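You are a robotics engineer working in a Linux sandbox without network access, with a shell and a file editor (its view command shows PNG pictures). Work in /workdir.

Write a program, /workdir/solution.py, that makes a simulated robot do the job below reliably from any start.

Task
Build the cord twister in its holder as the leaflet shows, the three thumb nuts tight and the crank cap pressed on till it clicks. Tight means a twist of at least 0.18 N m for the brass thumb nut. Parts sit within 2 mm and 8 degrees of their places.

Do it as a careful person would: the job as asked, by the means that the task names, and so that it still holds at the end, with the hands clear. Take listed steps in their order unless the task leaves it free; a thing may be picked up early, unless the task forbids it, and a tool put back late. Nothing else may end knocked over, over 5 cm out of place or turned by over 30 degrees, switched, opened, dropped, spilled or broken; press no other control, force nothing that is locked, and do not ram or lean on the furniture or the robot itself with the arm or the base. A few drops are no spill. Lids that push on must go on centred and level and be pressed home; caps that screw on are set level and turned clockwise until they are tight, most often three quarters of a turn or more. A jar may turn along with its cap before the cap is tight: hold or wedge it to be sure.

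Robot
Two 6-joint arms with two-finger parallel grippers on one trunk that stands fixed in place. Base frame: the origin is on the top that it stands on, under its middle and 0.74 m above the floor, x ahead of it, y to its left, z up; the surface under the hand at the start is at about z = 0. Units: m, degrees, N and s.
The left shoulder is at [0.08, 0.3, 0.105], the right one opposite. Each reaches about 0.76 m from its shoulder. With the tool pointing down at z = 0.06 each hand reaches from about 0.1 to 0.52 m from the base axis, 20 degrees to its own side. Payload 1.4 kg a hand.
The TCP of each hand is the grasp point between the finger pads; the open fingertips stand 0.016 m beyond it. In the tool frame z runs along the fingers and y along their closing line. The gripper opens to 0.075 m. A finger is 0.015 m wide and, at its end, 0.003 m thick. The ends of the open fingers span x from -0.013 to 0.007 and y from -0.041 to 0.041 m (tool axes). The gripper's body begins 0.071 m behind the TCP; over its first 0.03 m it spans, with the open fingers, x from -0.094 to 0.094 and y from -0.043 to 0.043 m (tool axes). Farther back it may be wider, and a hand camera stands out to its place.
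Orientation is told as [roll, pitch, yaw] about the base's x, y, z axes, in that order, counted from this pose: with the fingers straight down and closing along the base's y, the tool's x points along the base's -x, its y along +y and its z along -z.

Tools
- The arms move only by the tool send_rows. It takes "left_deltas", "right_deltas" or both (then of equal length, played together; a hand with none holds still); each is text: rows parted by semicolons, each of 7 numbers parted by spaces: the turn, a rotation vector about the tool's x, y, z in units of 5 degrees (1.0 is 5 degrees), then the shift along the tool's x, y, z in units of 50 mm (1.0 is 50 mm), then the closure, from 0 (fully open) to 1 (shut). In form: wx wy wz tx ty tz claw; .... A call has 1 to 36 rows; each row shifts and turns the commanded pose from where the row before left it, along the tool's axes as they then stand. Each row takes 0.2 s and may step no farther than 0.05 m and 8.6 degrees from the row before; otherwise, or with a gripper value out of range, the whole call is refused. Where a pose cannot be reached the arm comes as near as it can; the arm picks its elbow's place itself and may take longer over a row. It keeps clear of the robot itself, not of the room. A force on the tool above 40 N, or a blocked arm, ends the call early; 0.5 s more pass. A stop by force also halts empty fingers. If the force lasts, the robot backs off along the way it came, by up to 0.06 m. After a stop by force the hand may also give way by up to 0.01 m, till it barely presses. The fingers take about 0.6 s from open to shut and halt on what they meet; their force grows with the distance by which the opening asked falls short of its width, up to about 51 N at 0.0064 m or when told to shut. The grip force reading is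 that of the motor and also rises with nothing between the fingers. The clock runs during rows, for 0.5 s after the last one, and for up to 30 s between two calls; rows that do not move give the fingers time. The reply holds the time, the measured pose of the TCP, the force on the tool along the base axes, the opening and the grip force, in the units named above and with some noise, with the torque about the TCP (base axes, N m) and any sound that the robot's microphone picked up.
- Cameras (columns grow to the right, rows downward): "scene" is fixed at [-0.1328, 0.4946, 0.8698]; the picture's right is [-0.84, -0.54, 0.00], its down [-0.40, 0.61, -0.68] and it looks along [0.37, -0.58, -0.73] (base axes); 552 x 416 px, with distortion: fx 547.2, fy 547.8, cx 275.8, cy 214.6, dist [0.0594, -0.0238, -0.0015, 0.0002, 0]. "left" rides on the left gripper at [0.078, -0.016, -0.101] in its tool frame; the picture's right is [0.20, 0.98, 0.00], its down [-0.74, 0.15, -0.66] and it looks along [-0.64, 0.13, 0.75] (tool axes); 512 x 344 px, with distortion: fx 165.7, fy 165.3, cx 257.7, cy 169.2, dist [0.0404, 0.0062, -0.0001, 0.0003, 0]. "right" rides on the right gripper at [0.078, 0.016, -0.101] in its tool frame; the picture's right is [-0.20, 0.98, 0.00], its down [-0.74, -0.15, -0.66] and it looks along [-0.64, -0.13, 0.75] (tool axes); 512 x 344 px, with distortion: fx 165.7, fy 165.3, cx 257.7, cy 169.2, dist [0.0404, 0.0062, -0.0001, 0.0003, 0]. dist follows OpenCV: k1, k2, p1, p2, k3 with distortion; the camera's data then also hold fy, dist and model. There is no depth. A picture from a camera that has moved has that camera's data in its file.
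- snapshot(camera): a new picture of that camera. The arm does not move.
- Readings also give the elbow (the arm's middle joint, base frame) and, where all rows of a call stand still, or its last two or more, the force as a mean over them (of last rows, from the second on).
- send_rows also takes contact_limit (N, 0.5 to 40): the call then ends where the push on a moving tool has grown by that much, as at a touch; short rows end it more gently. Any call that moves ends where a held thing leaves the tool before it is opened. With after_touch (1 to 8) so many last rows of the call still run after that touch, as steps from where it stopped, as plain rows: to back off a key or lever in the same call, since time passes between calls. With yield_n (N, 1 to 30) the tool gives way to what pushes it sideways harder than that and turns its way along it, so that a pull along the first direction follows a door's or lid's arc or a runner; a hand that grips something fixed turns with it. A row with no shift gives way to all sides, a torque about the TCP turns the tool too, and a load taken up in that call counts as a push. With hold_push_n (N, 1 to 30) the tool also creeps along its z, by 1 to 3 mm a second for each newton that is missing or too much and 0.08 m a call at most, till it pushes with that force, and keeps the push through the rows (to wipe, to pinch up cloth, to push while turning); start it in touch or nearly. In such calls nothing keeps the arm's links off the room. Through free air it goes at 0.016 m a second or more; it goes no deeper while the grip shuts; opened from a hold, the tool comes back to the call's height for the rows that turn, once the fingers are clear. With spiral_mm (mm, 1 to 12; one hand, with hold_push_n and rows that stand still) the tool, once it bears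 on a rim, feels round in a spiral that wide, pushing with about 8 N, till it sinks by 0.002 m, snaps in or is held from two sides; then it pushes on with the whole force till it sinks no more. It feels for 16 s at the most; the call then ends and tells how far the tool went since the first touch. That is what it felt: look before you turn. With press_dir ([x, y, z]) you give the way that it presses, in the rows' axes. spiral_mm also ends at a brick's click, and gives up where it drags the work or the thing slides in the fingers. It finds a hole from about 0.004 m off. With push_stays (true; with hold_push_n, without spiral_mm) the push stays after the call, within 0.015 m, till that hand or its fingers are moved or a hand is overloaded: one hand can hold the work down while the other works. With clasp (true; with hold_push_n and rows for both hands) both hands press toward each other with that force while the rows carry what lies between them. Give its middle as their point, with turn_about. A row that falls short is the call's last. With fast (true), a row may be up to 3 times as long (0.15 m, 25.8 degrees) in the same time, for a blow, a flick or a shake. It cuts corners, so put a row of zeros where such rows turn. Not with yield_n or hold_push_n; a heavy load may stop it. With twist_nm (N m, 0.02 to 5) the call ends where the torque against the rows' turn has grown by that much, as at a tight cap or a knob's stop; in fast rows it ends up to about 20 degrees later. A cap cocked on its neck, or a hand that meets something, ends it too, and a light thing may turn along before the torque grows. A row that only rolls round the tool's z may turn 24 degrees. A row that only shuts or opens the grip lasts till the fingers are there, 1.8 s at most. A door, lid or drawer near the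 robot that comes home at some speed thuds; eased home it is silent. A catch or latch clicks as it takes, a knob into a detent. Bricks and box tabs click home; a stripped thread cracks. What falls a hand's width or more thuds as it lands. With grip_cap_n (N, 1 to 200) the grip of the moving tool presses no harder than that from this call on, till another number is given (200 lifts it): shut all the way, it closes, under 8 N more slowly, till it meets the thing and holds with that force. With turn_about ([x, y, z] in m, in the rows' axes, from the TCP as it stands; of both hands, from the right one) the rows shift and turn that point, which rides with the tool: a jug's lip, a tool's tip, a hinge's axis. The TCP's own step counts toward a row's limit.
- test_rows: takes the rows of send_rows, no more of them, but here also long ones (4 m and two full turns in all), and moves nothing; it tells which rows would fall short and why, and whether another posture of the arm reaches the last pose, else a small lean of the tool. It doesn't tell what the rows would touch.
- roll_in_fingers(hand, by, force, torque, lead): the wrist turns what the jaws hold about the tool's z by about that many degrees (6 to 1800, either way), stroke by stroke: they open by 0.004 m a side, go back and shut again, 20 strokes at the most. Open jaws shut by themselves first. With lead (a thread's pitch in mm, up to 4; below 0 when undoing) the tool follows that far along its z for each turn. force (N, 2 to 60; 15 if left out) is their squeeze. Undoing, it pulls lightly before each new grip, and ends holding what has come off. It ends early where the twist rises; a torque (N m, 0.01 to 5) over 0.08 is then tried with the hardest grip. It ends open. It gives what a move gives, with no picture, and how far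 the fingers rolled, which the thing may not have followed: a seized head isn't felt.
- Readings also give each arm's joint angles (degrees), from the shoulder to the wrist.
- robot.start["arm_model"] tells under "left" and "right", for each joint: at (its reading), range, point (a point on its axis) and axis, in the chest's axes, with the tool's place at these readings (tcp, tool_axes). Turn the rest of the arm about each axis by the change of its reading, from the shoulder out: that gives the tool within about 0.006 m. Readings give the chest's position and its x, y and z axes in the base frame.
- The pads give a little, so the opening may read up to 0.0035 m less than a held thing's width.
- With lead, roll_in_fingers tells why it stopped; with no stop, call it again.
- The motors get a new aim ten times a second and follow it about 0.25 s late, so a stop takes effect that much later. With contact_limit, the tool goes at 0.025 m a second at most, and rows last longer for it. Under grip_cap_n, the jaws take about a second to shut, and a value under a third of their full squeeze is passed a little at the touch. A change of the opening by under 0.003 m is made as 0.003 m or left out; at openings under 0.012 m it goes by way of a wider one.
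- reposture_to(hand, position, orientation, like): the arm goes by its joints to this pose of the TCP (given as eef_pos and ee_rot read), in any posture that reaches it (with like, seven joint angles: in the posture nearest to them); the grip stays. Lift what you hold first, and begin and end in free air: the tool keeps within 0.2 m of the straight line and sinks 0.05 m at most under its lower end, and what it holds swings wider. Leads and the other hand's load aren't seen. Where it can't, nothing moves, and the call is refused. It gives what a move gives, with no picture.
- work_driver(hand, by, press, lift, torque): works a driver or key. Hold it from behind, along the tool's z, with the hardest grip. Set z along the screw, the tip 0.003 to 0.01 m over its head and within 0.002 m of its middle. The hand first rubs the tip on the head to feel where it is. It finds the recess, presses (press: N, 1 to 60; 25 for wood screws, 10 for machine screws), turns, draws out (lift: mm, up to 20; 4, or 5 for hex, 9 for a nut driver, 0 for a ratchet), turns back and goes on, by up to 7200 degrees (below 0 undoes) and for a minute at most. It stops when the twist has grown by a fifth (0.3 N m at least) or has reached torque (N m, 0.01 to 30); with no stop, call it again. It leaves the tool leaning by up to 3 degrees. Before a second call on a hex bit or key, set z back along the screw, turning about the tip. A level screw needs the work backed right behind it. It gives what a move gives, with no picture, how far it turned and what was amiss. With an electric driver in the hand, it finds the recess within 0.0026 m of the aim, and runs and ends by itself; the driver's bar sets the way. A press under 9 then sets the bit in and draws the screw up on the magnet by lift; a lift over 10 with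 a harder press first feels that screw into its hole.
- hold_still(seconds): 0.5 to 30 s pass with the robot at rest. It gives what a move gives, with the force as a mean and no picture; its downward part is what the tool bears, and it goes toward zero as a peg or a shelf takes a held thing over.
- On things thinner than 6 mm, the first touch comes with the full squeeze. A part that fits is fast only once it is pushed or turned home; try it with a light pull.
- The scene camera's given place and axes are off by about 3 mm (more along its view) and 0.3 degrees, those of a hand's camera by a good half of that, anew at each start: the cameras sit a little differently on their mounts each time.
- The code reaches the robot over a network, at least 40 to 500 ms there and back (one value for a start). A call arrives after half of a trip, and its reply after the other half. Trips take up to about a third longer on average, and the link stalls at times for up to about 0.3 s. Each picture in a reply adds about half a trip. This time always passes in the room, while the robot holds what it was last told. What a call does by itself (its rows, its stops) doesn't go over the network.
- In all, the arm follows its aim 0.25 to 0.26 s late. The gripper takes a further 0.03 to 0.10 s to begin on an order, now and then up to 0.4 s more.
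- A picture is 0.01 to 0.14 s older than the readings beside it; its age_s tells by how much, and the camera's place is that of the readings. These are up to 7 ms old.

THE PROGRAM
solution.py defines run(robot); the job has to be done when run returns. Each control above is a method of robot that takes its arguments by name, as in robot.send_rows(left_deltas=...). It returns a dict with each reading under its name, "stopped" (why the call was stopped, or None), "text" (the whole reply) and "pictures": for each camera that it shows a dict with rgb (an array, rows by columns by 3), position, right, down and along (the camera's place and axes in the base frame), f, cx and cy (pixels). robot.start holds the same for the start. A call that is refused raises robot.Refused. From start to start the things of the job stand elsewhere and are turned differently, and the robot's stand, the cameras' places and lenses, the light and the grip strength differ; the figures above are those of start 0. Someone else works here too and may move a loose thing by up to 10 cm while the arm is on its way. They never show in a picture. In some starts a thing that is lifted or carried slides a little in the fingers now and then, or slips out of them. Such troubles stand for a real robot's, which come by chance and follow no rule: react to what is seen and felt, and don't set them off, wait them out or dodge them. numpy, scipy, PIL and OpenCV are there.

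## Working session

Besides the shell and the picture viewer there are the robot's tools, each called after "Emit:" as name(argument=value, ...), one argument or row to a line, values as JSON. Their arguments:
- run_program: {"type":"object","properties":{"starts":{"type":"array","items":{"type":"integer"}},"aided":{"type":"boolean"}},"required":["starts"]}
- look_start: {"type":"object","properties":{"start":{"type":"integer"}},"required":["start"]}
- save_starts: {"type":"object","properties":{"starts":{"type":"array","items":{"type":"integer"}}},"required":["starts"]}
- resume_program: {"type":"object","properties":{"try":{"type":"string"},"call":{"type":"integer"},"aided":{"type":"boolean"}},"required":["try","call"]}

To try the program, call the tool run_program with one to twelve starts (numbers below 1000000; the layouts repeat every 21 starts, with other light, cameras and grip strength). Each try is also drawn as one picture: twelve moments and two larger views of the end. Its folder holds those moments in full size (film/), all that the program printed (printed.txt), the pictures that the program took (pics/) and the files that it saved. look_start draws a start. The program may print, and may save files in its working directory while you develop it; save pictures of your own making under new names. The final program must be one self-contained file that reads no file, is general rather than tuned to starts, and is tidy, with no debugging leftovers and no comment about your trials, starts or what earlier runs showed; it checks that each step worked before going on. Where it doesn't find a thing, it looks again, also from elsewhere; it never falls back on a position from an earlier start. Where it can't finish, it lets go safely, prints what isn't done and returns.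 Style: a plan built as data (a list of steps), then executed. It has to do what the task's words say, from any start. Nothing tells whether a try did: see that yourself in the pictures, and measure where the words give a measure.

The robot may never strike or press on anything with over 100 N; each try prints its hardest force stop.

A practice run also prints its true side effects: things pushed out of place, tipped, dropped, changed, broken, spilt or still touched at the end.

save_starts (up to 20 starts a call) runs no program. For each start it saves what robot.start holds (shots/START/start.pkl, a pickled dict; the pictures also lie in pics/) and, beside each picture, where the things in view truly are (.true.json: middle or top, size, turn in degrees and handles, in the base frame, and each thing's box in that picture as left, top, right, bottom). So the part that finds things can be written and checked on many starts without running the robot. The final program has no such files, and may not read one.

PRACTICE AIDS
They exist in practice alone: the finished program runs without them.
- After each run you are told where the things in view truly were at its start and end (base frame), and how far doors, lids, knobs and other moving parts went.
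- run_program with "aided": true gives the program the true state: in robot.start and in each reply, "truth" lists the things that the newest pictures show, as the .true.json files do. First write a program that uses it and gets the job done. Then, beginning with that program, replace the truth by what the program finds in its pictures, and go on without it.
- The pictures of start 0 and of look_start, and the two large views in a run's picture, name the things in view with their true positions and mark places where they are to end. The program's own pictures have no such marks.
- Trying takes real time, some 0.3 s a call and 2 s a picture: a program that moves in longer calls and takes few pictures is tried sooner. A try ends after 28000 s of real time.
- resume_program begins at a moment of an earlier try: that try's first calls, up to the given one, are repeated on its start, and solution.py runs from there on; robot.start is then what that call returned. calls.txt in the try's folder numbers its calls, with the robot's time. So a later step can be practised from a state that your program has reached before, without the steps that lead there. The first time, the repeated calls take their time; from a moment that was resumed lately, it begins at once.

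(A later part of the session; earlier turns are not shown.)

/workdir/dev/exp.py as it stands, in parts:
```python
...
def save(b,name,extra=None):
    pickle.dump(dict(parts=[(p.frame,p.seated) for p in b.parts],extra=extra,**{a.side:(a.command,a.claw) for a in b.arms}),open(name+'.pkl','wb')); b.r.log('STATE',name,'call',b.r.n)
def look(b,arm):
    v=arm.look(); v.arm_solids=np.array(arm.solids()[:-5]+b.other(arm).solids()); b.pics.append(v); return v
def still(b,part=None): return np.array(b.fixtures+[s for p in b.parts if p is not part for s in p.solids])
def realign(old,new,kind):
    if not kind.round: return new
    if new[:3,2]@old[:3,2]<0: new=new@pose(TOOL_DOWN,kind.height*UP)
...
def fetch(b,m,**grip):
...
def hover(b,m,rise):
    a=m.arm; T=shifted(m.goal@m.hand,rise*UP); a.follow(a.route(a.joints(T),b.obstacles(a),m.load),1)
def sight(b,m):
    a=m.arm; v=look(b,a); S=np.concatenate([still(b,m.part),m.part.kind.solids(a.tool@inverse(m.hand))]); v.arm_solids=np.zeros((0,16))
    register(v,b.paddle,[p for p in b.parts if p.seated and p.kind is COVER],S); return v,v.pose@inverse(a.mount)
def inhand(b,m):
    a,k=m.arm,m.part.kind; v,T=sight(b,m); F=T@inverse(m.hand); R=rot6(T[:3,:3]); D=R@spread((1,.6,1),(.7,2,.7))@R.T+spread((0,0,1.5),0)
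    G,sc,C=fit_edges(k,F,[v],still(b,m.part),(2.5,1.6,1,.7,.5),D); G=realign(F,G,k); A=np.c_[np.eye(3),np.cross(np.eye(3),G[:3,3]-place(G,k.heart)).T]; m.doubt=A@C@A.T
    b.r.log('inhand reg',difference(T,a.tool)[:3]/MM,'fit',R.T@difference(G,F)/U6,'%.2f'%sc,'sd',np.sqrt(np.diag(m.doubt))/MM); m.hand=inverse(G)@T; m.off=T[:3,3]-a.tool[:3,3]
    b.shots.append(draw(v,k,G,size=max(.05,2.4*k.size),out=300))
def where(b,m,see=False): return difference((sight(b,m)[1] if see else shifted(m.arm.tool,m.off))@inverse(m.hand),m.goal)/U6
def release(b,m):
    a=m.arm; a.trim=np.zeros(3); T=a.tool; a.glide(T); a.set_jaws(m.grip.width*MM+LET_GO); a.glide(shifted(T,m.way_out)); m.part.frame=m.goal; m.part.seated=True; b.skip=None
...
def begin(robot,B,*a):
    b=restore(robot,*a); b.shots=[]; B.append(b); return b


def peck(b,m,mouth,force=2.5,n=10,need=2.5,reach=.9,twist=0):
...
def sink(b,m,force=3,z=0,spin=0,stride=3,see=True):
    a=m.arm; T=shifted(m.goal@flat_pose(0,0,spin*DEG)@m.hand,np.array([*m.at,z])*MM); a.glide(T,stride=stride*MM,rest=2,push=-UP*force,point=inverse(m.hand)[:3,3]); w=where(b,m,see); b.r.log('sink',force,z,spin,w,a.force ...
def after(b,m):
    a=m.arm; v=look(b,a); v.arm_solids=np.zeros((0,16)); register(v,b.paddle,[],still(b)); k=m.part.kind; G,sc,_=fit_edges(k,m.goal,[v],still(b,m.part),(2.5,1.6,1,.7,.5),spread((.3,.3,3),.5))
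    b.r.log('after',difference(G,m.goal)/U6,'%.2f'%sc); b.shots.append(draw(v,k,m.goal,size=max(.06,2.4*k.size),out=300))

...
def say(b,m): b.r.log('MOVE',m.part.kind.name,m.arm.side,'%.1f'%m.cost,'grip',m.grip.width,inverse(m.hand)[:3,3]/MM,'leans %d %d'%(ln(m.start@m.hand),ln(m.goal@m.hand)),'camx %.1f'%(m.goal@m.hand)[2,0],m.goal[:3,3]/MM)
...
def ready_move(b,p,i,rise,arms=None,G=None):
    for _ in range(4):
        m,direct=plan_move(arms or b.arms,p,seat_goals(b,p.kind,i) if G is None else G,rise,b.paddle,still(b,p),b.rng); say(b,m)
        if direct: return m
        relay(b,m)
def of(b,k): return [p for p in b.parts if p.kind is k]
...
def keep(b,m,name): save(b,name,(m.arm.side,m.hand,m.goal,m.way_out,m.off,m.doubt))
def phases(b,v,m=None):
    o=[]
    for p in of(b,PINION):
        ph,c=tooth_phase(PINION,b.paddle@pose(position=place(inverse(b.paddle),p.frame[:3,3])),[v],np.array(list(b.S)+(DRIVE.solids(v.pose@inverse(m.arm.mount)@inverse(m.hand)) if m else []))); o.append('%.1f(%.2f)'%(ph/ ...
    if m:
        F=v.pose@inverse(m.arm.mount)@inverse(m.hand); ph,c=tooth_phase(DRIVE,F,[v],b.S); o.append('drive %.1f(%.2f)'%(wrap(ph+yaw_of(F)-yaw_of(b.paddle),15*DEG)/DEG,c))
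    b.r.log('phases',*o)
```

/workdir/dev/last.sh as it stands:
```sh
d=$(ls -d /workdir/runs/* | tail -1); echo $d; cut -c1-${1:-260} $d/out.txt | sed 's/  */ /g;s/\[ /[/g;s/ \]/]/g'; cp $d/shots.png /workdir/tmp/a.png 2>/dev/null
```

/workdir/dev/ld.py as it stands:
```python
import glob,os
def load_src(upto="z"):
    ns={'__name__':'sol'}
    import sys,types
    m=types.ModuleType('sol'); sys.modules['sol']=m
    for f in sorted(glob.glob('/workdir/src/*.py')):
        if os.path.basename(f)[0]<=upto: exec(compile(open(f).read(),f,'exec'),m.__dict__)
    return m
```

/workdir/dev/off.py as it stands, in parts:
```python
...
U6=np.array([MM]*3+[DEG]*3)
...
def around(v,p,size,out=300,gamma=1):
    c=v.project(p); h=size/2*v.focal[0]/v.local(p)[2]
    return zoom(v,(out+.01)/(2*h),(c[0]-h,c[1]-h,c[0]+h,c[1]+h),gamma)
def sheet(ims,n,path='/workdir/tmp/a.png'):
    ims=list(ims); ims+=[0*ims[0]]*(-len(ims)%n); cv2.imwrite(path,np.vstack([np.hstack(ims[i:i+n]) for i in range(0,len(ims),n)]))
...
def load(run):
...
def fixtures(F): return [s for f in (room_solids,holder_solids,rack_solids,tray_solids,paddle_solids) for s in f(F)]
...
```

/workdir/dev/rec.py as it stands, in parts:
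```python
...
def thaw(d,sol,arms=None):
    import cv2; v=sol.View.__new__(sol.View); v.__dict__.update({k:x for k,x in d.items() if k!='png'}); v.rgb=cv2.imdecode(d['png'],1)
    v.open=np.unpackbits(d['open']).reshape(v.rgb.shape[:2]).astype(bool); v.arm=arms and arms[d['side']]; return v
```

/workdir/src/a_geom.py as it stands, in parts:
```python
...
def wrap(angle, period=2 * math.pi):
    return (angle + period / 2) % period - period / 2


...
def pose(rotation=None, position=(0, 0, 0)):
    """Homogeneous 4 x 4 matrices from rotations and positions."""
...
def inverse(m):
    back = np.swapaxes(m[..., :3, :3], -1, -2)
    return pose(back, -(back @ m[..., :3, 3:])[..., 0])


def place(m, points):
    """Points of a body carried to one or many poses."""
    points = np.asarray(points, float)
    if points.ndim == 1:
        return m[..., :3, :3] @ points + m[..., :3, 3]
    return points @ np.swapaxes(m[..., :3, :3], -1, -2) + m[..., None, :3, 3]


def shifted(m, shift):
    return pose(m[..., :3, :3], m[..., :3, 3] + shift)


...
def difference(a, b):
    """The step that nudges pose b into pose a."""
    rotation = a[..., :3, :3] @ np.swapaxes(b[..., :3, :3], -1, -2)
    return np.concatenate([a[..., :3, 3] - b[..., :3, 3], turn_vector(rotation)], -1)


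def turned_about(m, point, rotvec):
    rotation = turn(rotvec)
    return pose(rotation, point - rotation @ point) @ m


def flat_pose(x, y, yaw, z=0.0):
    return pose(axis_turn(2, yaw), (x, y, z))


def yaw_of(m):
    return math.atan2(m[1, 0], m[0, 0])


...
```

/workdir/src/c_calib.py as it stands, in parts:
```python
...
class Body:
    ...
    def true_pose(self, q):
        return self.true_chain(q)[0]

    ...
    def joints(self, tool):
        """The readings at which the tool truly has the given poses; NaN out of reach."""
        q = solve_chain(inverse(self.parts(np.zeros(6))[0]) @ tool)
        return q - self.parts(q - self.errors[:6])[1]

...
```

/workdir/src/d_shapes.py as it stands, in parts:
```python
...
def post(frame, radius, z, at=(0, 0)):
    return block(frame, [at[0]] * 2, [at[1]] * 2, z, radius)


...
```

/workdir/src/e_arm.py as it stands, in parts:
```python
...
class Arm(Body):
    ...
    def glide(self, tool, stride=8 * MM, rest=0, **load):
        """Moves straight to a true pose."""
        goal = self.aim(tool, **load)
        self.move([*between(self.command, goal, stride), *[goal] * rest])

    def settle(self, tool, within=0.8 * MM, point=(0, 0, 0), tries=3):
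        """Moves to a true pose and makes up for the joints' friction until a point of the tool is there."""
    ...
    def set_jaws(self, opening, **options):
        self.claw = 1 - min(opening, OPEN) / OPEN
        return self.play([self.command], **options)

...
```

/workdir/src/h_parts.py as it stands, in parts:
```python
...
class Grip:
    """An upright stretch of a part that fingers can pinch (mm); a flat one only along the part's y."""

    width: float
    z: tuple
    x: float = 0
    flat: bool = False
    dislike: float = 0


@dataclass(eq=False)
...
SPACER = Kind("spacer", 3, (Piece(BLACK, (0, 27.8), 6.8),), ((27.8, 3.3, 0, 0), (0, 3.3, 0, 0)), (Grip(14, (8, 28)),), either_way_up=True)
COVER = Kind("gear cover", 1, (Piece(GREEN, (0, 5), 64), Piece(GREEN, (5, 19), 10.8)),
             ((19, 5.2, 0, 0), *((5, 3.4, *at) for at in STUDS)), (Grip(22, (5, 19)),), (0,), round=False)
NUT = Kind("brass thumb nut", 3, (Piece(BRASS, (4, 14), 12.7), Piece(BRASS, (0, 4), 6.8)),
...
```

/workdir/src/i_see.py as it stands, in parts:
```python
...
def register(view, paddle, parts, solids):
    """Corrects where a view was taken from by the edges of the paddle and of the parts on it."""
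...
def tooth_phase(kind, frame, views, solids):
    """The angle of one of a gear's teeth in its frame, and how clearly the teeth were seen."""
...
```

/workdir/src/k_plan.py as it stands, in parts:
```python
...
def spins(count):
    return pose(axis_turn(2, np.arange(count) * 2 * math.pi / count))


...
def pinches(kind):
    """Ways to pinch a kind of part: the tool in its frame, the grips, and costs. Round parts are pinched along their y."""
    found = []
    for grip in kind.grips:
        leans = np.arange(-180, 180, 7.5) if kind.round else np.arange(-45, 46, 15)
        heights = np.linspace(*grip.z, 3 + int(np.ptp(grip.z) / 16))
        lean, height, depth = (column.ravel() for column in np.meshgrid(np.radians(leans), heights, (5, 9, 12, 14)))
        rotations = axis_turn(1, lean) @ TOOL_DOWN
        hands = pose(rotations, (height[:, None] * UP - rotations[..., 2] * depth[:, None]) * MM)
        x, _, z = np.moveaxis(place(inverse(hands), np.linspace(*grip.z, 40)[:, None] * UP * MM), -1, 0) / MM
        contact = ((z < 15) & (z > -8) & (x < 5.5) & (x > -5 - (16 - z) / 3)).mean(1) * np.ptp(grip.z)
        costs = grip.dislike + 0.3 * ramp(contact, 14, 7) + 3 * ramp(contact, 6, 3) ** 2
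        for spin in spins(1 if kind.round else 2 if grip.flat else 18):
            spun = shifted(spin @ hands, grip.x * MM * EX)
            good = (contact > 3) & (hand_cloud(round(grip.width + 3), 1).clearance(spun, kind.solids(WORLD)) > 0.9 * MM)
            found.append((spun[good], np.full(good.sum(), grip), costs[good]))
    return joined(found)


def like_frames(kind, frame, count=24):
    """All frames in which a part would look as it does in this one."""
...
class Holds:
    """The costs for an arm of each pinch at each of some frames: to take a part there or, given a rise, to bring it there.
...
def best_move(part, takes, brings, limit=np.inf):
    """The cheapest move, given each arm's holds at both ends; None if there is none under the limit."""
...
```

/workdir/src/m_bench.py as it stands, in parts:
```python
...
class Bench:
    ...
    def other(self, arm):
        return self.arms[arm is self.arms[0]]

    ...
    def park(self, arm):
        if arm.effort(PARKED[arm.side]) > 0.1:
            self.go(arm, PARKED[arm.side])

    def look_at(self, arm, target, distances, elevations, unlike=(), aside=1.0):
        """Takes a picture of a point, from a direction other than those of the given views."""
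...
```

Emit:
resume_program(
  try="016_start2",
  call=235,
)

```text
start 2: the program ran to its end; ended at 398 s after 19 calls; force stops 0; side effects: tw gear is still touched; picture: runs/017_start2/film.png
truly, at the start (base frame, m): brass bush middle [0.32, 0.146, 0.012], turned -113.0 degrees; pinion spindle middle [0.448, 0.11, 0.018], turned 29.0 degrees; spacer middle [0.476, -0.025, 0.014], turned -23.0 degrees; brass bush middle [0.199, 0.054, 0.008], turned -68.0 degrees; pinion spindle middle [0.152, 0.237, 0.014], turned -67.0 degrees; spacer middle [0.313, -0.284, 0.022], turned 8.0 degrees; brass bush middle [0.099, 0.155, 0.008], turned 28.0 degrees; pinion spindle middle [0.187, 0.14, 0.01], turned -103.0 degrees; spacer middle [0.176, -0.072, 0.014], turned -165.0 degrees; drive gear middle [0.506, 0.25, 0.04], turned -95.0 degrees; gear cover middle [0.443, -0.25, 0.018], turned -90.0 degrees; twister crank middle [0.504, -0.114, 0.02], turned 99.0 degrees; brass thumb nut middle [0.121, -0.048, 0.007], turned -10.0 degrees; brass thumb nut middle [0.172, -0.198, 0.007], turned -43.0 degrees; brass thumb nut middle [0.307, -0.161, 0.009], turned 93.0 degrees; crank cap middle [0.329, -0.235, 0.015], turned 168.0 degrees
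truly, at the end (base frame, m): pinion spindle middle [0.33, -0.087, 0.059], turned 168.0 degrees; spacer middle [0.476, -0.025, 0.014], turned -23.0 degrees; pinion spindle middle [0.329, -0.024, 0.059], turned 73.0 degrees; spacer middle [0.313, -0.284, 0.022], turned 8.0 degrees; pinion spindle middle [0.384, -0.056, 0.059], turned -17.0 degrees; spacer middle [0.176, -0.072, 0.014], turned -165.0 degrees; drive gear middle [0.346, -0.058, 0.1], turned -120.0 degrees; gear cover middle [0.443, -0.25, 0.018], turned -90.0 degrees; twister crank middle [0.504, -0.114, 0.02], turned 99.0 degrees; brass thumb nut middle [0.121, -0.048, 0.007], turned -10.0 degrees; brass thumb nut middle [0.172, -0.198, 0.007], turned -43.0 degrees; brass thumb nut middle [0.307, -0.161, 0.009], turned 93.0 degrees; crank cap middle [0.329, -0.235, 0.015], turned 168.0 degrees; twister paddle middle [0.317, -0.055, 0.078], turned -90.0 degrees; spindle board middle [0.374, 0.13, 0.022], turned -89.0 degrees; cover board middle [0.371, -0.25, 0.01], turned -90.0 degrees
kdir/dev/exp.py", line 55, in run
    try: f(robot,B)
         ~^^^^^^^^^
  File "solution.py", line 11, in run
    w=sink(b,m,1.5,8,s); phases(b,b.pics[-1],m); a.trim=a.trim-.5*w[:3]*(1,1,0)*MM
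  File "/workdir/dev/exp.py", line 76, in sink
    a=m.arm; T=shifted(m.goal@flat_pose(0,0,spin*DEG)@m.hand,np.array([*m.at,z])*MM); a.glide(T,stride=stride*MM,rest=2,push=-UP*force,point=inverse(m.hand)[:3,3]); w=where(b,m,see); b.r.log('sink',force,z,spin,w,a.force,a.reply[a.side+'_ft_torque'][2]); return w
                                                                                      ~~~~~~~^^^^^^^^^^^^^^^^^^^^^^^^^^^^^^^^^^^^^^^^^^^^^^^^^^^^^^^^^^^^^^^^^^^^^^
  File "/workdir/src/e_arm.py", line 88, in glide
    goal = self.aim(tool, **load)
  File "/workdir/src/e_arm.py", line 83, in aim
    raise Trouble(f"out of the {self.side} arm's reach")
sol.Trouble: out of the left arm's reach
```

```bash
cd /workdir; sh dev/last.sh | cut -d' ' -f4- | paste - -
```

```text
/workdir/runs/017_start2	inhand reg [1.39 1.4 -0.21] fit [-0.48 0.11 0.27 -0.07 -0.54 -0.03] 0.44 sd [0.42 0.54 1.34]
phases 14.9(0.85) -8.2(0.21) 11.5(0.50) drive -6.5(0.19)	sink 0 13 0 [0.36 2.04 10.01 0.95 -0.14 0.17] [1.7 -0.9 -0.1] -0.01
sink 0 13 0 [0.03 2.25 10.76 1.01 -0.09 0.22] [-1.2 0.6 -1.6] -0.02	sink 0 13 0 [1.76 -0.71 14.84 0.63 -0.5 0.26] [-1.9 1.4 -0.6] 0.02
phases 14.2(0.67) -7.7(0.31) 11.3(0.52) drive -6.0(0.22)	sink 1.5 8 0 [-0.46 -0.36 8.18 0.54 -0.11 0.37] [-0.4 0.8 0.3] -0.01
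phases 13.8(0.62) -7.8(0.23) 11.5(0.56) drive -6.0(0.20)	sink 1.5 8 3 [-1.43 0.12 8.07 0.37 0.01 2.98] [1.9 -0.1 1.4] -0.02
phases 14.3(0.65) -7.9(0.23) 12.2(0.66) drive -3.6(0.21)	sink 1.5 8 6 [-2.62 0.5 7.94 0.64 0.77 6.12] [1.8 -0.9 1.8] -0.02
phases -14.8(0.67) -7.6(0.16) 12.3(0.67) drive -0.1(0.15)	sink 1.5 8 9 [-2.81 0.78 7.86 0.53 0.81 8.88] [0.2 0. 1.8] -0.02
phases -14.2(0.68) -8.4(0.10) 12.5(0.66) drive 3.0(0.19)	sink 1.5 8 12 [-2.71 -0.01 7.91 0.71 1. 11.65] [0.8 0.7 1.6] -0.03
phases -12.0(0.61) 0.0(0.00) 12.3(0.69) drive 5.7(0.26)	sink 1.5 8 15 [-2.26 0.04 7.84 0.72 1.11 14.66] [4.7 -1.5 2.8] -0.07
phases -11.2(0.58) 0.0(0.00) 12.1(0.67) drive -6.3(0.25)	
```

```bash
cd /workdir; cat >> dev/exp.py <<'E'
def top_view(b,a,z=77):
    b.park(b.other(a)); v=b.look_at(a,place(b.paddle,z*MM*UP),(.12,.15),(78,90)); b.pics.append(v); register(v,b.paddle,[],still(b)); return v
def seat_phases(b,v):
    P=[tooth_phase(PINION,b.paddle@pose(position=place(inverse(b.paddle),p.frame[:3,3])),[v],b.S) for p in of(b,PINION)]; b.r.log('phases',np.array(P)/[DEG,1]); return np.array(P)[:,0]
def spin_part(b,p,angle,arms):
    k=p.kind; S=still(b,p); F=like_frames(k,p.frame); T=[Holds(a,k,F,S) for a in arms]
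    for t in T: t.costs[t.grips!=k.grips[1]]=np.inf
    m=best_move(p,T,T); a=m.arm; m.way_out=m.way_in; say(b,m); pick=m.start@m.hand; a.claw=1-m.opening/OPEN
    b.go(a,a.joints(shifted(pick,m.way_in)),rest=1); a.glide(shifted(pick,.25*m.way_in),stride=12*MM); a.settle(pick,.8*MM); a.set_jaws(0); t0=a.tool
    a.glide(turned_about(pick,p.frame[:3,3],angle*UP),rest=1); e=angle-difference(a.tool,t0)[5]; a.glide(turned_about(pick,p.frame[:3,3],(angle+e)*UP),rest=1); b.r.log('spun',angle/DEG,e/DEG,difference(a.tool,t0)/U6); release(b,m)
E
cat > solution.py <<'E'
import sys;sys.path.insert(0,'/workdir/dev')
from exp import *
@main
def run(robot,B):
    b=begin(robot,B,'008_start2','016_start2/s2.pkl'); log=b.r.log; a=b.arms[0]
    for k in range(3):
        v=top_view(b,a); ph=seat_phases(b,v); b.shots.append(around(v,place(b.paddle,77*MM*UP),.12,500)[0])
        d=wrap(ph[:,None]-ph,30*DEG); ref=np.abs(d).sum(1).argmin()
        if np.abs(d[ref]).max()<2*DEG: break
        for p,e in zip(of(b,PINION),d[ref]):
            if abs(e)>1.5*DEG: spin_part(b,p,e,[a])
    P=np.angle(np.exp(12j*ph).sum())/12; want=7.5*DEG-P/2; p=of(b,DRIVE)[0]
    m=ready_move(b,p,0,20*MM); a=m.arm
    fetch(b,m); hover(b,m,25*MM); inhand(b,m); v=b.pics[-1]; F=v.pose@inverse(a.mount)@inverse(m.hand); t,c=tooth_phase(DRIVE,F,[v],b.S)
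    e=wrap(want-(t+yaw_of(m.goal)-yaw_of(b.paddle)),15*DEG); log('drive phase',t/DEG,c,'want',want/DEG,e/DEG); m.goal=m.goal@flat_pose(0,0,e); keep(b,m,'s2b')
    ok=peck(b,m,9,n=6); phases(b,b.pics[-1],m); b.shots.append(around(b.pics[-1],place(b.paddle,77*MM*UP),.12,500)[0])
    if ok: sink(b,m,2,0); sink(b,m,5,0); release(b,m); after(b,m); b.shots.pop(); b.park(a); save(b,'s3')
E
```

```text
(no output)
```

Emit:
resume_program(
  try="016_start2",
  call=226,
)

```text
start 2: the program crashed; ended at 441 s after 50 calls; force stops 0; side effects: none; picture: runs/018_start2/film.png
truly, at the start (base frame, m): brass bush middle [0.32, 0.146, 0.012], turned -113.0 degrees; pinion spindle middle [0.448, 0.11, 0.018], turned 29.0 degrees; spacer middle [0.476, -0.025, 0.014], turned -23.0 degrees; brass bush middle [0.199, 0.054, 0.008], turned -68.0 degrees; pinion spindle middle [0.152, 0.237, 0.014], turned -67.0 degrees; spacer middle [0.313, -0.284, 0.022], turned 8.0 degrees; brass bush middle [0.099, 0.155, 0.008], turned 28.0 degrees; pinion spindle middle [0.187, 0.14, 0.01], turned -103.0 degrees; spacer middle [0.176, -0.072, 0.014], turned -165.0 degrees; drive gear middle [0.506, 0.25, 0.04], turned -95.0 degrees; gear cover middle [0.443, -0.25, 0.018], turned -90.0 degrees; twister crank middle [0.504, -0.114, 0.02], turned 99.0 degrees; brass thumb nut middle [0.121, -0.048, 0.007], turned -10.0 degrees; brass thumb nut middle [0.172, -0.198, 0.007], turned -43.0 degrees; brass thumb nut middle [0.307, -0.161, 0.009], turned 93.0 degrees; crank cap middle [0.329, -0.235, 0.015], turned 168.0 degrees
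truly, at the end (base frame, m): pinion spindle middle [0.329, -0.087, 0.059], turned 153.0 degrees; spacer middle [0.476, -0.025, 0.014], turned -23.0 degrees; pinion spindle middle [0.329, -0.024, 0.059], turned 93.0 degrees; spacer middle [0.313, -0.284, 0.022], turned 8.0 degrees; pinion spindle middle [0.384, -0.055, 0.059], turned -24.0 degrees; spacer middle [0.176, -0.072, 0.014], turned -165.0 degrees; drive gear middle [0.347, -0.055, 0.091], turned -128.0 degrees; gear cover middle [0.443, -0.25, 0.018], turned -90.0 degrees; twister crank middle [0.504, -0.114, 0.02], turned 99.0 degrees; brass thumb nut middle [0.121, -0.048, 0.007], turned -10.0 degrees; brass thumb nut middle [0.172, -0.198, 0.007], turned -43.0 degrees; brass thumb nut middle [0.307, -0.161, 0.009], turned 93.0 degrees; crank cap middle [0.329, -0.235, 0.015], turned 168.0 degrees; flat box lid flap middle [0.29, -0.464, 0.002], turned to 0.0 degrees (shut 90.0, open 0.0); black thumb nut middle [0.268, 0.326, 0.015], turned -90.0 degrees; flat box left lid wing middle [0.186, -0.549, 0.002], turned to 0.0 degrees (shut 90.0, open 0.0)
truly, parts that move: flat box lid flap turns from 90 (shut) to 0 (open) degrees: 0 at the start, 0 to 0 on the way, 0 at the end; flat box left lid wing turns from 90 (shut) to 0 (open) degrees: 0 at the start, 0 to 0 on the way, 0 at the end
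Traceback (most recent call last):
  File "/workdir/dev/exp.py", line 59, in run
    if b.shots: sheet(b.shots,min(5,len(b.shots)),'shots.png')
                ~~~~~^^^^^^^^^^^^^^^^^^^^^^^^^^^^^^^^^^^^^^^^^
  File "/workdir/dev/off.py", line 36, in sheet
    ims=list(ims); ims+=[0*ims[0]]*(-len(ims)%n); cv2.imwrite(path,np.vstack([np.hstack(ims[i:i+n]) for i in range(0,len(ims),n)]))
                                                                              ~~~~~~~~~^^^^^^^^^^^^
ValueError: all the input array dimensions except for the concatenation axis must match exactly, but along dimension 0, the array at index 0 has size 500 and the array at index 2 has size 300
```

```bash
cd /workdir; sh dev/last.sh | tr -d '\n' | sed 's/ \([0-9]\+ [0-9]\+\.[0-9] [a-zA-Z!]\)/\n\1/g'
```

```text
/workdir/runs/018_start2
2 373.7 phases [[-14.78 0.89] [-9.49 0.32] [12.66 0.92]]
2 373.7 MOVE pinion spindle right 2.5 grip 13.5 [7.14 -0. 63.23] leans 7 7 camx -0.1 [322.22 -23.64 31.5]
10 386.7 spun -5.290793995683461 -0.5656479321490713 [0.41 -0.37 -0.21 -0.24 -0.3 -5.24]
13 390.6 MOVE pinion spindle right 2.5 grip 13.5 [7.14 -0. 63.23] leans 7 7 camx -0.1 [373.91 -58.51 31.5]
22 401.4 spun 2.5628075288433694 0.2753550105699141 [0.18 -0.48 -0.01 -0.1 -0.14 2.57]
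27 407.0 phases [[-14.94 0.92] [-13.89 0.52] [14.83 0.68]]
27 407.0 MOVE drive gear left 0.1 grip 10 [-19.64 -0. 56.43] leans 22 22 camx 0.4 [338. -56. 51.]
30 414.7 refit drive gear [-0.13 -1.54 0.02 0.21 -0. -0.] 0.51
34 419.2 grip [-0.09 0.07 0.35 -0.09 -0.08 -0.29] open 8.7 54.0 after [-0.04 -0.71 -0.29 -0.27 -0.28 -0.31]
37 424.0 inhand reg [1.64 1.67 -0.09] fit [-1.97 -0.41 -1.55 0.01 -0.78 0.01] 0.26 sd [0.5 0.65 1.53]
37 424.0 drive phase -7.2471522475506305 0.23984636203546966 want 14.832805535254037 7.079957782804666
37 424.0 STATE s2b call 37
39 425.5 hover [1.34 1.98 -5.96 0.89 0.17 -0.07]
41 428.3 peck 0 [-0.04 -0.03 0.02] [1.07 2.71 -7.17 1.61 -0.26 0.38] [1.3 -0.6 0.9]
41 428.3 phases 2.7(0.83) -0.3(0.18) 6.7(0.58) drive 0.1(0.28)
43 430.2 sink 2 0 0 [1.07 2.51 0.99 1.2 -0.42 0.13] [0.5 -1.7 2.2] 0.04
45 432.5 sink 5 0 0 [1.02 2.38 0.8 0.79 -0.36 0.04] [0.8 -0.1 5.3] 0.01
49 436.5 after [-0.24 0.02 -0.39 0.2 -0.36 -0.] 0.51
50 440.5 STATE s3 call 50
```

```bash
cd /workdir; sed -i "s/if b.shots: sheet(b.shots,/if b.shots: sheet([cv2.resize(s,(300,300)) for s in b.shots],/" dev/exp.py
cat > dev/last.sh <<'E'
d=$(ls -d /workdir/runs/* | tail -1); echo $d; tr -d '\n' < $d/out.txt | sed 's/  */ /g;s/\[ /[/g;s/ \]/]/g' | sed 's/ \([0-9]\+ [0-9]\+\.[0-9] [a-zA-Z!]\)/\n\1/g' | cut -c1-${1:-260}; echo; cp $d/shots.png /workdir/tmp/a.png 2>/dev/null
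E
cat > solution.py <<'E'
import sys;sys.path.insert(0,'/workdir/dev')
from exp import *
@main
def run(robot,B):
    b=begin(robot,B,'008_start2','018_start2/s3.pkl'); log=b.r.log
    for i,j in enumerate((0,1,2)):
        p=of(b,SPACER)[j]; m=ready_move(b,p,i,57*MM); a=m.arm
        fetch(b,m); hover(b,m,57*MM); inhand(b,m)
        if peck(b,m,47,n=14): sink(b,m,2,0,stride=5)
        else: return
        release(b,m); after(b,m)
    b.park(a); save(b,'s4')
    m=ready_move(b,of(b,COVER)[0],0,54*MM); a=m.arm
    fetch(b,m); hover(b,m,54*MM); inhand(b,m); keep(b,m,'s4b')
    if peck(b,m,44,n=6):
        sink(b,m,2,26); w=sink(b,m,2,17)
        for s in (1,-1,2,-2,3,-3,0):
            if w[2]<17.5: break
            w=sink(b,m,2,16,s)
        w=sink(b,m,3,0,w[5]); w=sink(b,m,6,0,w[5]); release(b,m); after(b,m); b.park(a); save(b,'s5')
E
```

```text
(no output)
```

Emit:
resume_program(
  try="018_start2",
  call=276,
)

```text
start 2: the program ran to its end; ended at 572 s after 110 calls; force stops 0; side effects: none; picture: runs/019_start2/film.png
truly, at the start (base frame, m): brass bush middle [0.32, 0.146, 0.012], turned -113.0 degrees; pinion spindle middle [0.448, 0.11, 0.018], turned 29.0 degrees; spacer middle [0.476, -0.025, 0.014], turned -23.0 degrees; brass bush middle [0.199, 0.054, 0.008], turned -68.0 degrees; pinion spindle middle [0.152, 0.237, 0.014], turned -67.0 degrees; spacer middle [0.313, -0.284, 0.022], turned 8.0 degrees; brass bush middle [0.099, 0.155, 0.008], turned 28.0 degrees; pinion spindle middle [0.187, 0.14, 0.01], turned -103.0 degrees; spacer middle [0.176, -0.072, 0.014], turned -165.0 degrees; drive gear middle [0.506, 0.25, 0.04], turned -95.0 degrees; gear cover middle [0.443, -0.25, 0.018], turned -90.0 degrees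; twister crank middle [0.504, -0.114, 0.02], turned 99.0 degrees; brass thumb nut middle [0.121, -0.048, 0.007], turned -10.0 degrees; brass thumb nut middle [0.172, -0.198, 0.007], turned -43.0 degrees; brass thumb nut middle [0.307, -0.161, 0.009], turned 93.0 degrees; crank cap middle [0.329, -0.235, 0.015], turned 168.0 degrees
truly, at the end (base frame, m): pinion spindle middle [0.329, -0.087, 0.059], turned 155.0 degrees; spacer middle [0.373, -0.009, 0.073], turned 4.0 degrees; pinion spindle middle [0.329, -0.023, 0.058], turned 118.0 degrees; pinion spindle middle [0.384, -0.054, 0.059], turned -36.0 degrees; spacer middle [0.295, -0.055, 0.073], turned 165.0 degrees; drive gear middle [0.367, -0.037, 0.092], turned -131.0 degrees; gear cover middle [0.338, -0.057, 0.117], turned -91.0 degrees; twister crank middle [0.504, -0.114, 0.02], turned 99.0 degrees; brass thumb nut middle [0.121, -0.048, 0.007], turned -10.0 degrees; brass thumb nut middle [0.172, -0.198, 0.007], turned -43.0 degrees; brass thumb nut middle [0.307, -0.161, 0.009], turned 93.0 degrees; crank cap middle [0.329, -0.235, 0.015], turned 168.0 degrees; flat box lid flap middle [0.29, -0.464, 0.002], turned to 0.0 degrees (shut 90.0, open 0.0); black thumb nut middle [0.268, 0.326, 0.015], turned -90.0 degrees; flat box left lid wing middle [0.186, -0.549, 0.002], turned to 0.0 degrees (shut 90.0, open 0.0); die bridge middle [0.368, 0.382, 0.022], turned 0.0 degrees
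truly, parts that move: flat box lid flap turns from 90 (shut) to 0 (open) degrees: 0 at the start, 0 to 0 on the way, 0 at the end; flat box left lid wing turns from 90 (shut) to 0 (open) degrees: 0 at the start, 0 to 0 on the way, 0 at the end
```

```bash
cd /workdir; sh dev/last.sh
```

```text
/workdir/runs/019_start2

0 0.0 MOVE spacer left 0.0 grip 14 [-5.61 -0. 27.55] leans 22 22 camx 0.4 [367.08 -12.89 59.]
2 445.7 refit spacer [-1. -1.52 0.05 -0.01 0.09 0.] 0.91
8 451.7 grip [-0.07 -0.25 0.08 0.1 -0.45 -0.06] open 12.6 54.4 after [-0.28 -0.42 0.07 0.1 -0.45 -0.06]
11 454.9 inhand reg [1.62 1.65 0.29] fit [0.19 -0.08 0.32 -0.03 -0.16 -0.01] 0.43 sd [0.57 0.77 1.68]
13 456.1 hover [0.95 1.26 -2.76 0.47 0.24 0.22]
15 458.7 peck 0 [0.02 -0.03 0.02] [-0.69 0.64 -5.64 1.04 -0.34 -0.3] [-4.2 1.6 -1.2]
17 461.8 sink 2 0 0 [-0.6 0.25 -0.16 0.66 -0.53 -0.09] [1.1 -0.8 3.] -0.04
21 465.5 after [-0.16 0.14 3.22 0.07 -0.1 -0.] 0.64
21 465.5 MOVE spacer right -0.1 grip 14 [2.78 -0. 26.15] leans 7 7 camx -0.1 [360.8 -102.74 59.]
24 472.9 refit spacer [0.09 1.17 -0. -0.01 -0.03 -0.] 0.46
28 477.4 grip [-0.12 -0.18 0.33 -0.13 0.03 0.16] open 12.6 53.9 after [-0.12 -0.18 0.33 -0.13 0.03 0.16]
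31 480.9 inhand reg [0.91 -0.75 0.11] fit [-0.44 0.28 -0.46 -0.05 -0.4 0.01] 0.94 sd [0.77 0.43 0.92]
33 482.1 hover [0.58 -2.64 0.11 0.34 -0.23 -0.03]
35 484.7 peck 0 [0.12 0.18 -0.02] [-0.68 0.65 -2.58 0.1 0.35 0.03] [1.3 -0.3 0.7]
37 487.8 sink 2 0 0 [-0.68 0.04 0.77 -0.49 0.5 -0.15] [4. 1.9 5.4] 0.01
41 491.4 after [-0.08 0.22 0.34 -0.13 -0.03 -0.] 0.29
41 491.4 MOVE spacer right -0.1 grip 14 [2.78 -0. 26.15] leans 7 7 camx -0.1 [286.13 -52.37 59.]
43 494.7 refit spacer [1.06 -0.25 -0.02 0.05 -0.13 0.] 0.96
49 500.7 grip [0.17 -0.1 -1.36 -0.4 -0.07 0.09] open 12.6 54.5 after [0.63 0.66 -1.67 -0.31 -0.07 0.09]
52 503.9 inhand reg [-0.31 0.65 0.8] fit [-0.32 -0.17 -0.43 -0.02 -0.11 0.] 0.35 sd [0.67 0.79 0.96]
54 505.3 hover [-1.06 1.37 2.3 0.57 0.05 0.14]
56 508.0 peck 0 [0.06 0.09 0.01] [-0.4 -1.14 -4.31 -0.08 0.55 -0.04] [-0.7 -0.2 0.4]
58 511.1 sink 2 0 0 [-1.04 -1.78 1.49 0.09 0.5 0.] [2.5 2.4 6.3] -0.02
62 515.1 after [0. -0.04 -0.55 0.09 0.05 0.] 0.27
63 519.2 STATE s4 call 63
63 519.2 MOVE gear cover right -0.3 grip 22 [-4.92 -0. 23.35] leans 14 14 camx 0.3 [338. -56. 87.]
65 522.5 refit gear cover [-0.22 2.74 0.26 -0.01 -0.08 1.21] 0.77
70 527.7 grip [-0.01 -0.5 -0.11 -0.34 -0.26 -0.11] open 20.7 53.7 after [0.05 0.1 -0.8 -0.16 -0.13 -0.09]
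73 531.4 inhand reg [0.15 -0.65 0.] fit [-0.46 -0.16 -0.16 -0.35 0.02 0.03] 0.51 sd [0.14 0.14 0.39]
73 531.4 STATE s4b call 73
75 532.6 hover [0.36 -1.24 1.53 -0.29 -0.34 -0.13]
77 535.3 peck 0 [0. 0.01 0.01] [3.74 3.23 3.17 0.35 -0.83 0.15] [-0.8 -1.1 1.6]
79 538.5 peck 1 [0.09 0.03 0.34] [1.51 2.87 2.25 0.56 -0.89 0.23] [5.2 1.2 4.4]
81 541.7 peck 2 [0.04 0.05 0.61] [0.7 1.65 1.52 0.59 -0.63 0.08] [-1.3 0.3 0.8]
83 544.9 peck 3 [-0.11 0.01 0.81] [-2.98 -1.52 -4. -0.44 -0.02 0.17] [-5.2 -2. -1.4]
85 547.3 sink 2 26 0 [-7.16 -6.53 22.58 -0.99 0.57 -0.15] [0.7 1. 3.4] 0.03
87 549.2 sink 2 17 0 [-6.61 -4.71 21.86 -0.24 0.31 -0.04] [0.9 0.7 5.8] 0.0
89 550.6 sink 2 16 1 [-7.09 -3.67 21.67 0.12 0.07 0.75] [-2.5 -1.9 2.4] -0.03
91 552.0 sink 2 16 -1 [-7.04 -3.16 21.47 0.43 0. -0.43] [1. -0.4 4.3] 0.02
93 553.4 sink 2 16 2 [-7.1 -2.8 21.43 0.52 -0.31 2.05] [-2.5 -0.6 3.2] -0.06
95 554.9 sink 2 16 -2 [-6.64 -1.71 21.38 0.99 0.16 -1.31] [-0.5 0.2 4.4] 0.04
97 556.5 sink 2 16 3 [-6.71 -1.24 21.3 0.84 -0.23 3.05] [-0.9 -0.6 4.7] -0.01
99 558.1 sink 2 16 -3 [-6.84 0.3 21.37 1. -0.02 -2.35] [0.8 -0.2 5.5] 0.06
101 559.5 sink 2 16 0 [-6.76 0.12 21.2 1.02 -0.36 0.09] [-3.1 -0.9 3.6] 0.01
103 562.1 sink 3 0 0.09053787004716696 [-7.86 2.25 19.88 2.49 -1.24 0.81] [-0.1 -1.5 11.6] -0.07
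105 564.0 sink 6 0 0.8136863401617003 [-7.93 2.3 19.26 2.41 -1.34 1.19] [-2.3 -2.8 11.4] -0.04
109 568.6 after [-0.43 -0.1 -0.66 -0.03 0.29 -0.] 0.12
110 571.9 STATE s5 call 110
```

```bash
cd /workdir; cat > tmp/v1.py <<'E'
import sys;sys.path.insert(0,'dev')
from off import *
run=sys.argv[1]; b=load('runs/008_start2'); A={a.side:a for a in b.arms}; V=[thaw(d,sol,A) for d in pickle.load(open('runs/%s/pics.pkl'%run,'rb'))]; print(len(V))
sheet([around(V[int(i)],place(b.paddle,float(sys.argv[2])*MM*UP),float(sys.argv[3]),380,.8)[0] for i in sys.argv[4:]],4)
E
python tmp/v1.py 019_start2 100 .15 17 19 20 21 22 23 24 25
```

```text
37
```

View /workdir/tmp/a.png

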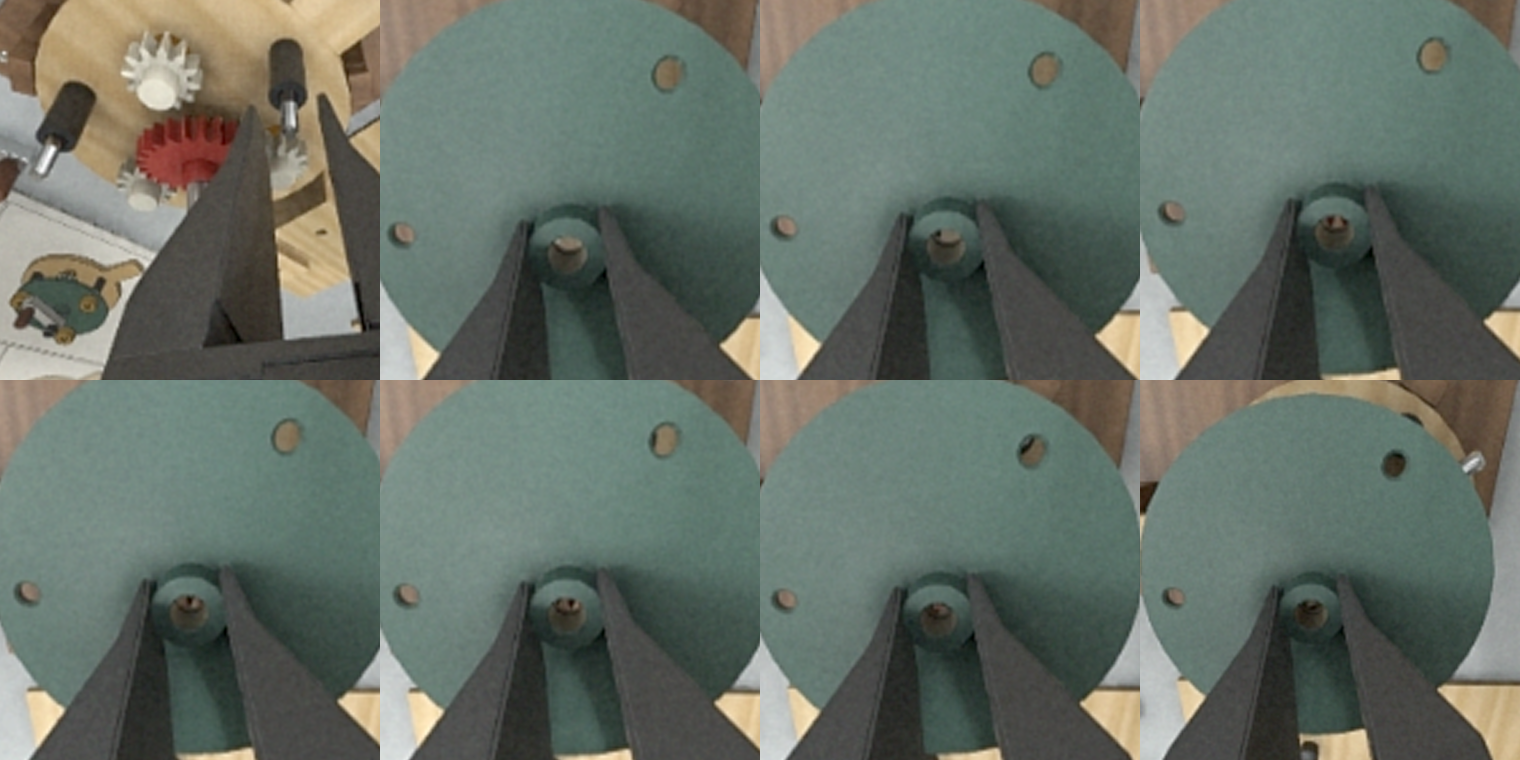

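```bash
cd /workdir; cat > tmp/v2.py <<'E'
import sys;sys.path.insert(0,'dev')
from off import *
run=sys.argv[1]; b=load('runs/008_start2'); A={a.side:a for a in b.arms}; C=pickle.load(open('runs/%s/cmds.pkl'%run,'rb')); print(len(C))
for s,qc,q,f,o,st in C[int(sys.argv[2]):int(sys.argv[3])]:
    a=A[s]; c=place(inverse(b.paddle),a.true_pose(qc)[:3,3])/MM; r=place(inverse(b.paddle),a.true_pose(q)[:3,3])/MM
    print(s[0],'cmd',c.round(1),'got',r.round(1),'lag',np.degrees(q-qc),'q',np.degrees(q).round(0).astype(int),f[:3])
E
python tmp/v2.py 019_start2 49 60 | sed 's/  */ /g'
```

```text
73
r cmd [ 94. -193.4 29.1] got [ 94.8 -194.1 32.5] lag [ 0.02 -0.39 -0.32 0.35 -0.29 -0.16] q [ -5 32 88 62 14 -71] [-0.3 -0.5 0.9]
r cmd [ 94. -193.4 29.1] got [ 94.8 -193.5 31.8] lag [ 0.05 -0.2 -0.39 0.39 -0.13 -0.15] q [ -5 32 88 62 14 -71] [1.3 0.1 0.3]
r cmd [ 94.1 -193.3 52.8] got [ 93.8 -193.4 46.6] lag [-0.02 1.07 -0.11 -0.03 0. 0.05] q [ -5 32 86 67 14 -71] [-0.6 -0.9 -2.7]
r cmd [ 0.2 -1.2 164. ] got [ 1. -2.4 164.4] lag [-0.1 -0.06 -0.1 0.06 -0.32 0.02] q [ 28 14 84 77 14 -106] [-1.1 -0.5 -0.7]
r cmd [ 0.2 -0. 158. ] got [ 0.5 -1. 159.5] lag [-0.01 -0.25 -0.12 0.12 -0.36 -0.04] q [ 28 14 84 76 14 -106] [ 0.5 -0.2 0. ]
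r cmd [ -1.3 -3.5 144.8] got [ 3.6 2.8 157.1] lag [-0.02 -0.37 -1.67 -0.45 1.19 0.17] q [ 28 15 85 75 15 -106] [-0.8 -1.1 1.6]
r cmd [ -2.9 -5.2 145.2] got [ 1.4 2.2 156.2] lag [ 0.11 -0.49 -1.15 -1.01 1.36 0.1 ] q [ 28 14 86 74 15 -106] [5.2 1.2 4.4]
r cmd [ -3.6 -6.6 145.5] got [ 1.1 -0. 155.4] lag [-0.04 -0.35 -1.09 -0.94 1.43 0.02] q [ 28 14 86 74 15 -106] [-1.3 0.3 0.8]
r cmd [ -4. -7.5 145.7] got [ -2.3 -2.7 149.9] lag [ 0.23 -0.3 -0.21 -0.92 0.75 -0.07] q [ 28 14 87 74 14 -106] [-5.2 -2. -1.4]
r cmd [ -6.8 -8.5 128.5] got [ -6.7 -6.7 132.7] lag [ 0.11 -0.08 -0.71 0.44 0.3 -0.06] q [ 28 13 92 71 14 -106] [0.7 1. 3.4]
r cmd [ -6.9 -8.5 119.5] got [ -6.2 -5.3 131.9] lag [ 0.01 -0.33 -2.04 1.5 0.89 0.1 ] q [ 28 13 92 70 15 -106] [0.9 0.7 5.8]
```

```bash
cd /workdir; python - <<'E'
s=open('src/h_parts.py').read()
s=s.replace("    dislike: float = 0\n","    dislike: float = 0\n    lean: float = None\n").replace("(Grip(22, (5, 19)),)","(Grip(22, (5, 19), lean=-22.5),)")
open('src/h_parts.py','w').write(s)
s=open('src/k_plan.py').read()
s=s.replace("np.arange(-45, 46, 15)","np.arange(-45, 46, 7.5)").replace("        for spin in spins(1 if","        if grip.lean is not None:\n            costs += np.abs(lean / DEG - grip.lean) / 8\n        for spin in spins(1 if")
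open('src/k_plan.py','w').write(s)
s=open('dev/exp.py').read()
s=s.replace("if p.seated and p.kind is COVER],S)","if p.seated and p.kind in (COVER,SPACER)],S)")
s=s.replace("b.pics.append(v); return v\n","b.pics.append(v); return v\ndef side(b,o,z=115,size=.15):\n    v=look(b,o); b.shots.append(around(v,place(b.paddle,z*MM*UP),size,300,.8)[0])\n",1)
open('dev/exp.py','w').write(s)
E
cat > solution.py <<'E'
import sys;sys.path.insert(0,'/workdir/dev')
from exp import *
@main
def run(robot,B):
    b=begin(robot,B,'008_start2','019_start2/s4.pkl'); log=b.r.log
    m=ready_move(b,of(b,COVER)[0],0,58*MM,b.arms[:1]); a=m.arm; o=b.other(a)
    fetch(b,m); hover(b,m,58*MM); inhand(b,m); b.look_at(o,place(b.paddle,120*MM*UP),(.13,.17),(0,12)); side(b,o); keep(b,m,'s4b'); m.at=np.zeros(2); a.trim=-m.off
    def tr(): log('truth',[(t['name'][:5],t['centre'],t['tilt']) for t in b.r.truth if t['name'] in('drive gear','gear cover')])
    tr()
    for z in (52,52,50,48,46,44,42,39,36,32,28,24,21,18,15):
        a.glide(shifted(m.goal@m.hand,z*MM*UP),stride=2*MM,rest=1); w=where(b,m,True); a.trim=a.trim-.5*w[:3]*(1,1,0)*MM; log('z',z,w,a.force)
        if z in(48,44,39,32,24,18,15): side(b,o); tr()
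        if w[2]-z>5: break
E
```

```text
(no output)
```

Emit:
resume_program(
  try="019_start2",
  call=339,
  aided=true,
)

```text
start 2: the program ran to its end; ended at 550 s after 28 calls; force stops 0; side effects: tw cover is still touched; picture: runs/020_start2/film.png
truly, at the start (base frame, m): brass bush middle [0.32, 0.146, 0.012], turned -113.0 degrees; pinion spindle middle [0.448, 0.11, 0.018], turned 29.0 degrees; spacer middle [0.476, -0.025, 0.014], turned -23.0 degrees; brass bush middle [0.199, 0.054, 0.008], turned -68.0 degrees; pinion spindle middle [0.152, 0.237, 0.014], turned -67.0 degrees; spacer middle [0.313, -0.284, 0.022], turned 8.0 degrees; brass bush middle [0.099, 0.155, 0.008], turned 28.0 degrees; pinion spindle middle [0.187, 0.14, 0.01], turned -103.0 degrees; spacer middle [0.176, -0.072, 0.014], turned -165.0 degrees; drive gear middle [0.506, 0.25, 0.04], turned -95.0 degrees; gear cover middle [0.443, -0.25, 0.018], turned -90.0 degrees; twister crank middle [0.504, -0.114, 0.02], turned 99.0 degrees; brass thumb nut middle [0.121, -0.048, 0.007], turned -10.0 degrees; brass thumb nut middle [0.172, -0.198, 0.007], turned -43.0 degrees; brass thumb nut middle [0.307, -0.161, 0.009], turned 93.0 degrees; crank cap middle [0.329, -0.235, 0.015], turned 168.0 degrees
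truly, at the end (base frame, m): pinion spindle middle [0.329, -0.087, 0.059], turned 155.0 degrees; spacer middle [0.373, -0.009, 0.073], turned 4.0 degrees; brass bush middle [0.384, -0.054, 0.06], turned 47.0 degrees; pinion spindle middle [0.329, -0.023, 0.059], turned 103.0 degrees; spacer middle [0.373, -0.1, 0.073], turned 15.0 degrees; brass bush middle [0.329, -0.087, 0.059], turned 48.0 degrees; pinion spindle middle [0.385, -0.055, 0.059], turned -39.0 degrees; spacer middle [0.295, -0.056, 0.073], turned 166.0 degrees; drive gear middle [0.354, -0.045, 0.096], turned -127.0 degrees; gear cover middle [0.346, -0.062, 0.146], turned -92.0 degrees; twister crank middle [0.504, -0.114, 0.02], turned 99.0 degrees; brass thumb nut middle [0.121, -0.048, 0.007], turned -10.0 degrees; brass thumb nut middle [0.172, -0.198, 0.007], turned -43.0 degrees; brass thumb nut middle [0.307, -0.161, 0.009], turned 94.0 degrees; twister paddle middle [0.316, -0.055, 0.078], turned -90.0 degrees; spindle board middle [0.374, 0.13, 0.022], turned -89.0 degrees
truly, parts that move: flat box lid flap turns from 90 (shut) to 0 (open) degrees: 0 at the start, 0 to 0 on the way, 0 at the end; flat box left lid wing turns from 90 (shut) to 0 (open) degrees: 0 at the start, 0 to 0 on the way, 0 at the end
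```

```bash
cd /workdir; sh dev/last.sh
```

```text
/workdir/runs/020_start2

0 0.0 MOVE gear cover right 0.5 grip 22 [7.27 0. 22.55] leans 22 22 camx -0.4 [338. -56. 87.]
2 523.5 refit gear cover [0.21 2.18 -0.5 0.15 -0.16 0.3] 0.69
8 529.7 grip [0.66 -0.59 -0.31 -0.26 -0.22 -0.14] open 20.7 53.9 after [0.49 -0.08 -0.04 -0.14 -0.51 -0.18]
11 533.8 inhand reg [1. -0.7 0.81] fit [-0.55 0.25 0.12 0.19 0.13 0.94] 0.69 sd [0.13 0.1 0.16]
14 538.3 STATE s4b call 14
14 538.3 truth [('drive', [0.352, -0.047, 0.097], 16), ('gear ', [0.341, -0.067, 0.149], 4)]
16 540.3 z 52 [-6.44 -11.15 50.88 -2.18 1.8 -0.88] [1.7 -1.6 1.4]
18 542.2 z 52 [-5.78 -10.87 50.8 -2.88 1.9 -1.02] [-1.8 -4.8 -0.6]
20 544.0 z 50 [-5.4 -10.47 51.11 -3.52 2.04 -1.35] [-1.8 -4.6 0.2]
22 545.8 z 48 [-4.04 -9.61 50.65 -4.3 1.95 -1.89] [-3. -5.2 1.6]
23 545.8 truth [('drive', [0.353, -0.046, 0.096], 18), ('gear ', [0.344, -0.065, 0.147], 5)]
25 547.5 z 46 [-2.76 -8.73 50.46 -4.75 2.18 -1.99] [-4.1 -6. 2.3]
27 549.2 z 44 [-1.91 -7.21 50.29 -5.39 2.04 -2.33] [-2.9 -5.8 2.6]
28 549.2 truth [('drive', [0.354, -0.045, 0.096], 21), ('gear ', [0.346, -0.062, 0.146], 6)]
```

View /workdir/tmp/a.png

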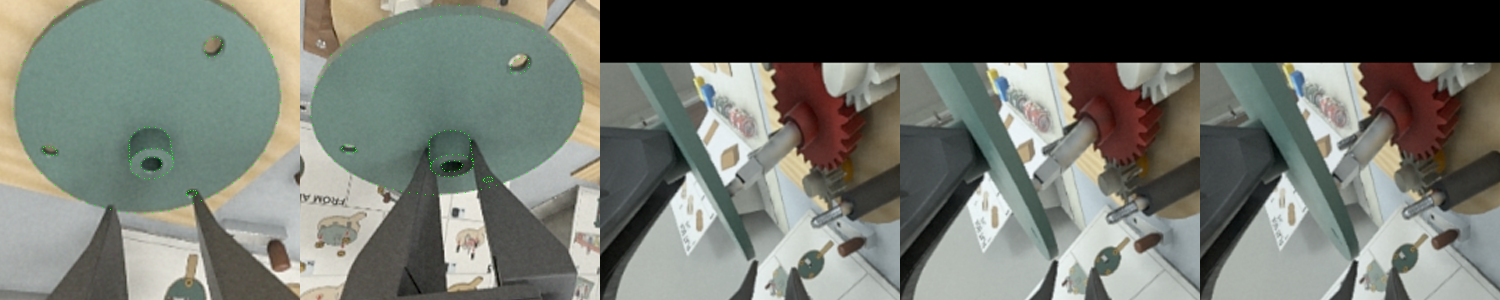

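```bash
cd /workdir; python - <<'E'
s=open('solution.py').read()
s=s.replace("b.look_at(o,place(b.paddle,120*MM*UP),(.13,.17),(0,12));","log(where(b,m)); b.skip=None; b.fixtures.append(post(b.paddle,72,(60,170))); b.look_at(o,place(b.paddle,120*MM*UP),(.16,.2),(0,8)); b.fixtures.pop();")
s=s.replace("side(b,o);","side(b,o,115,.11);")
open('solution.py','w').write(s)
E
```

```text
(no output)
```

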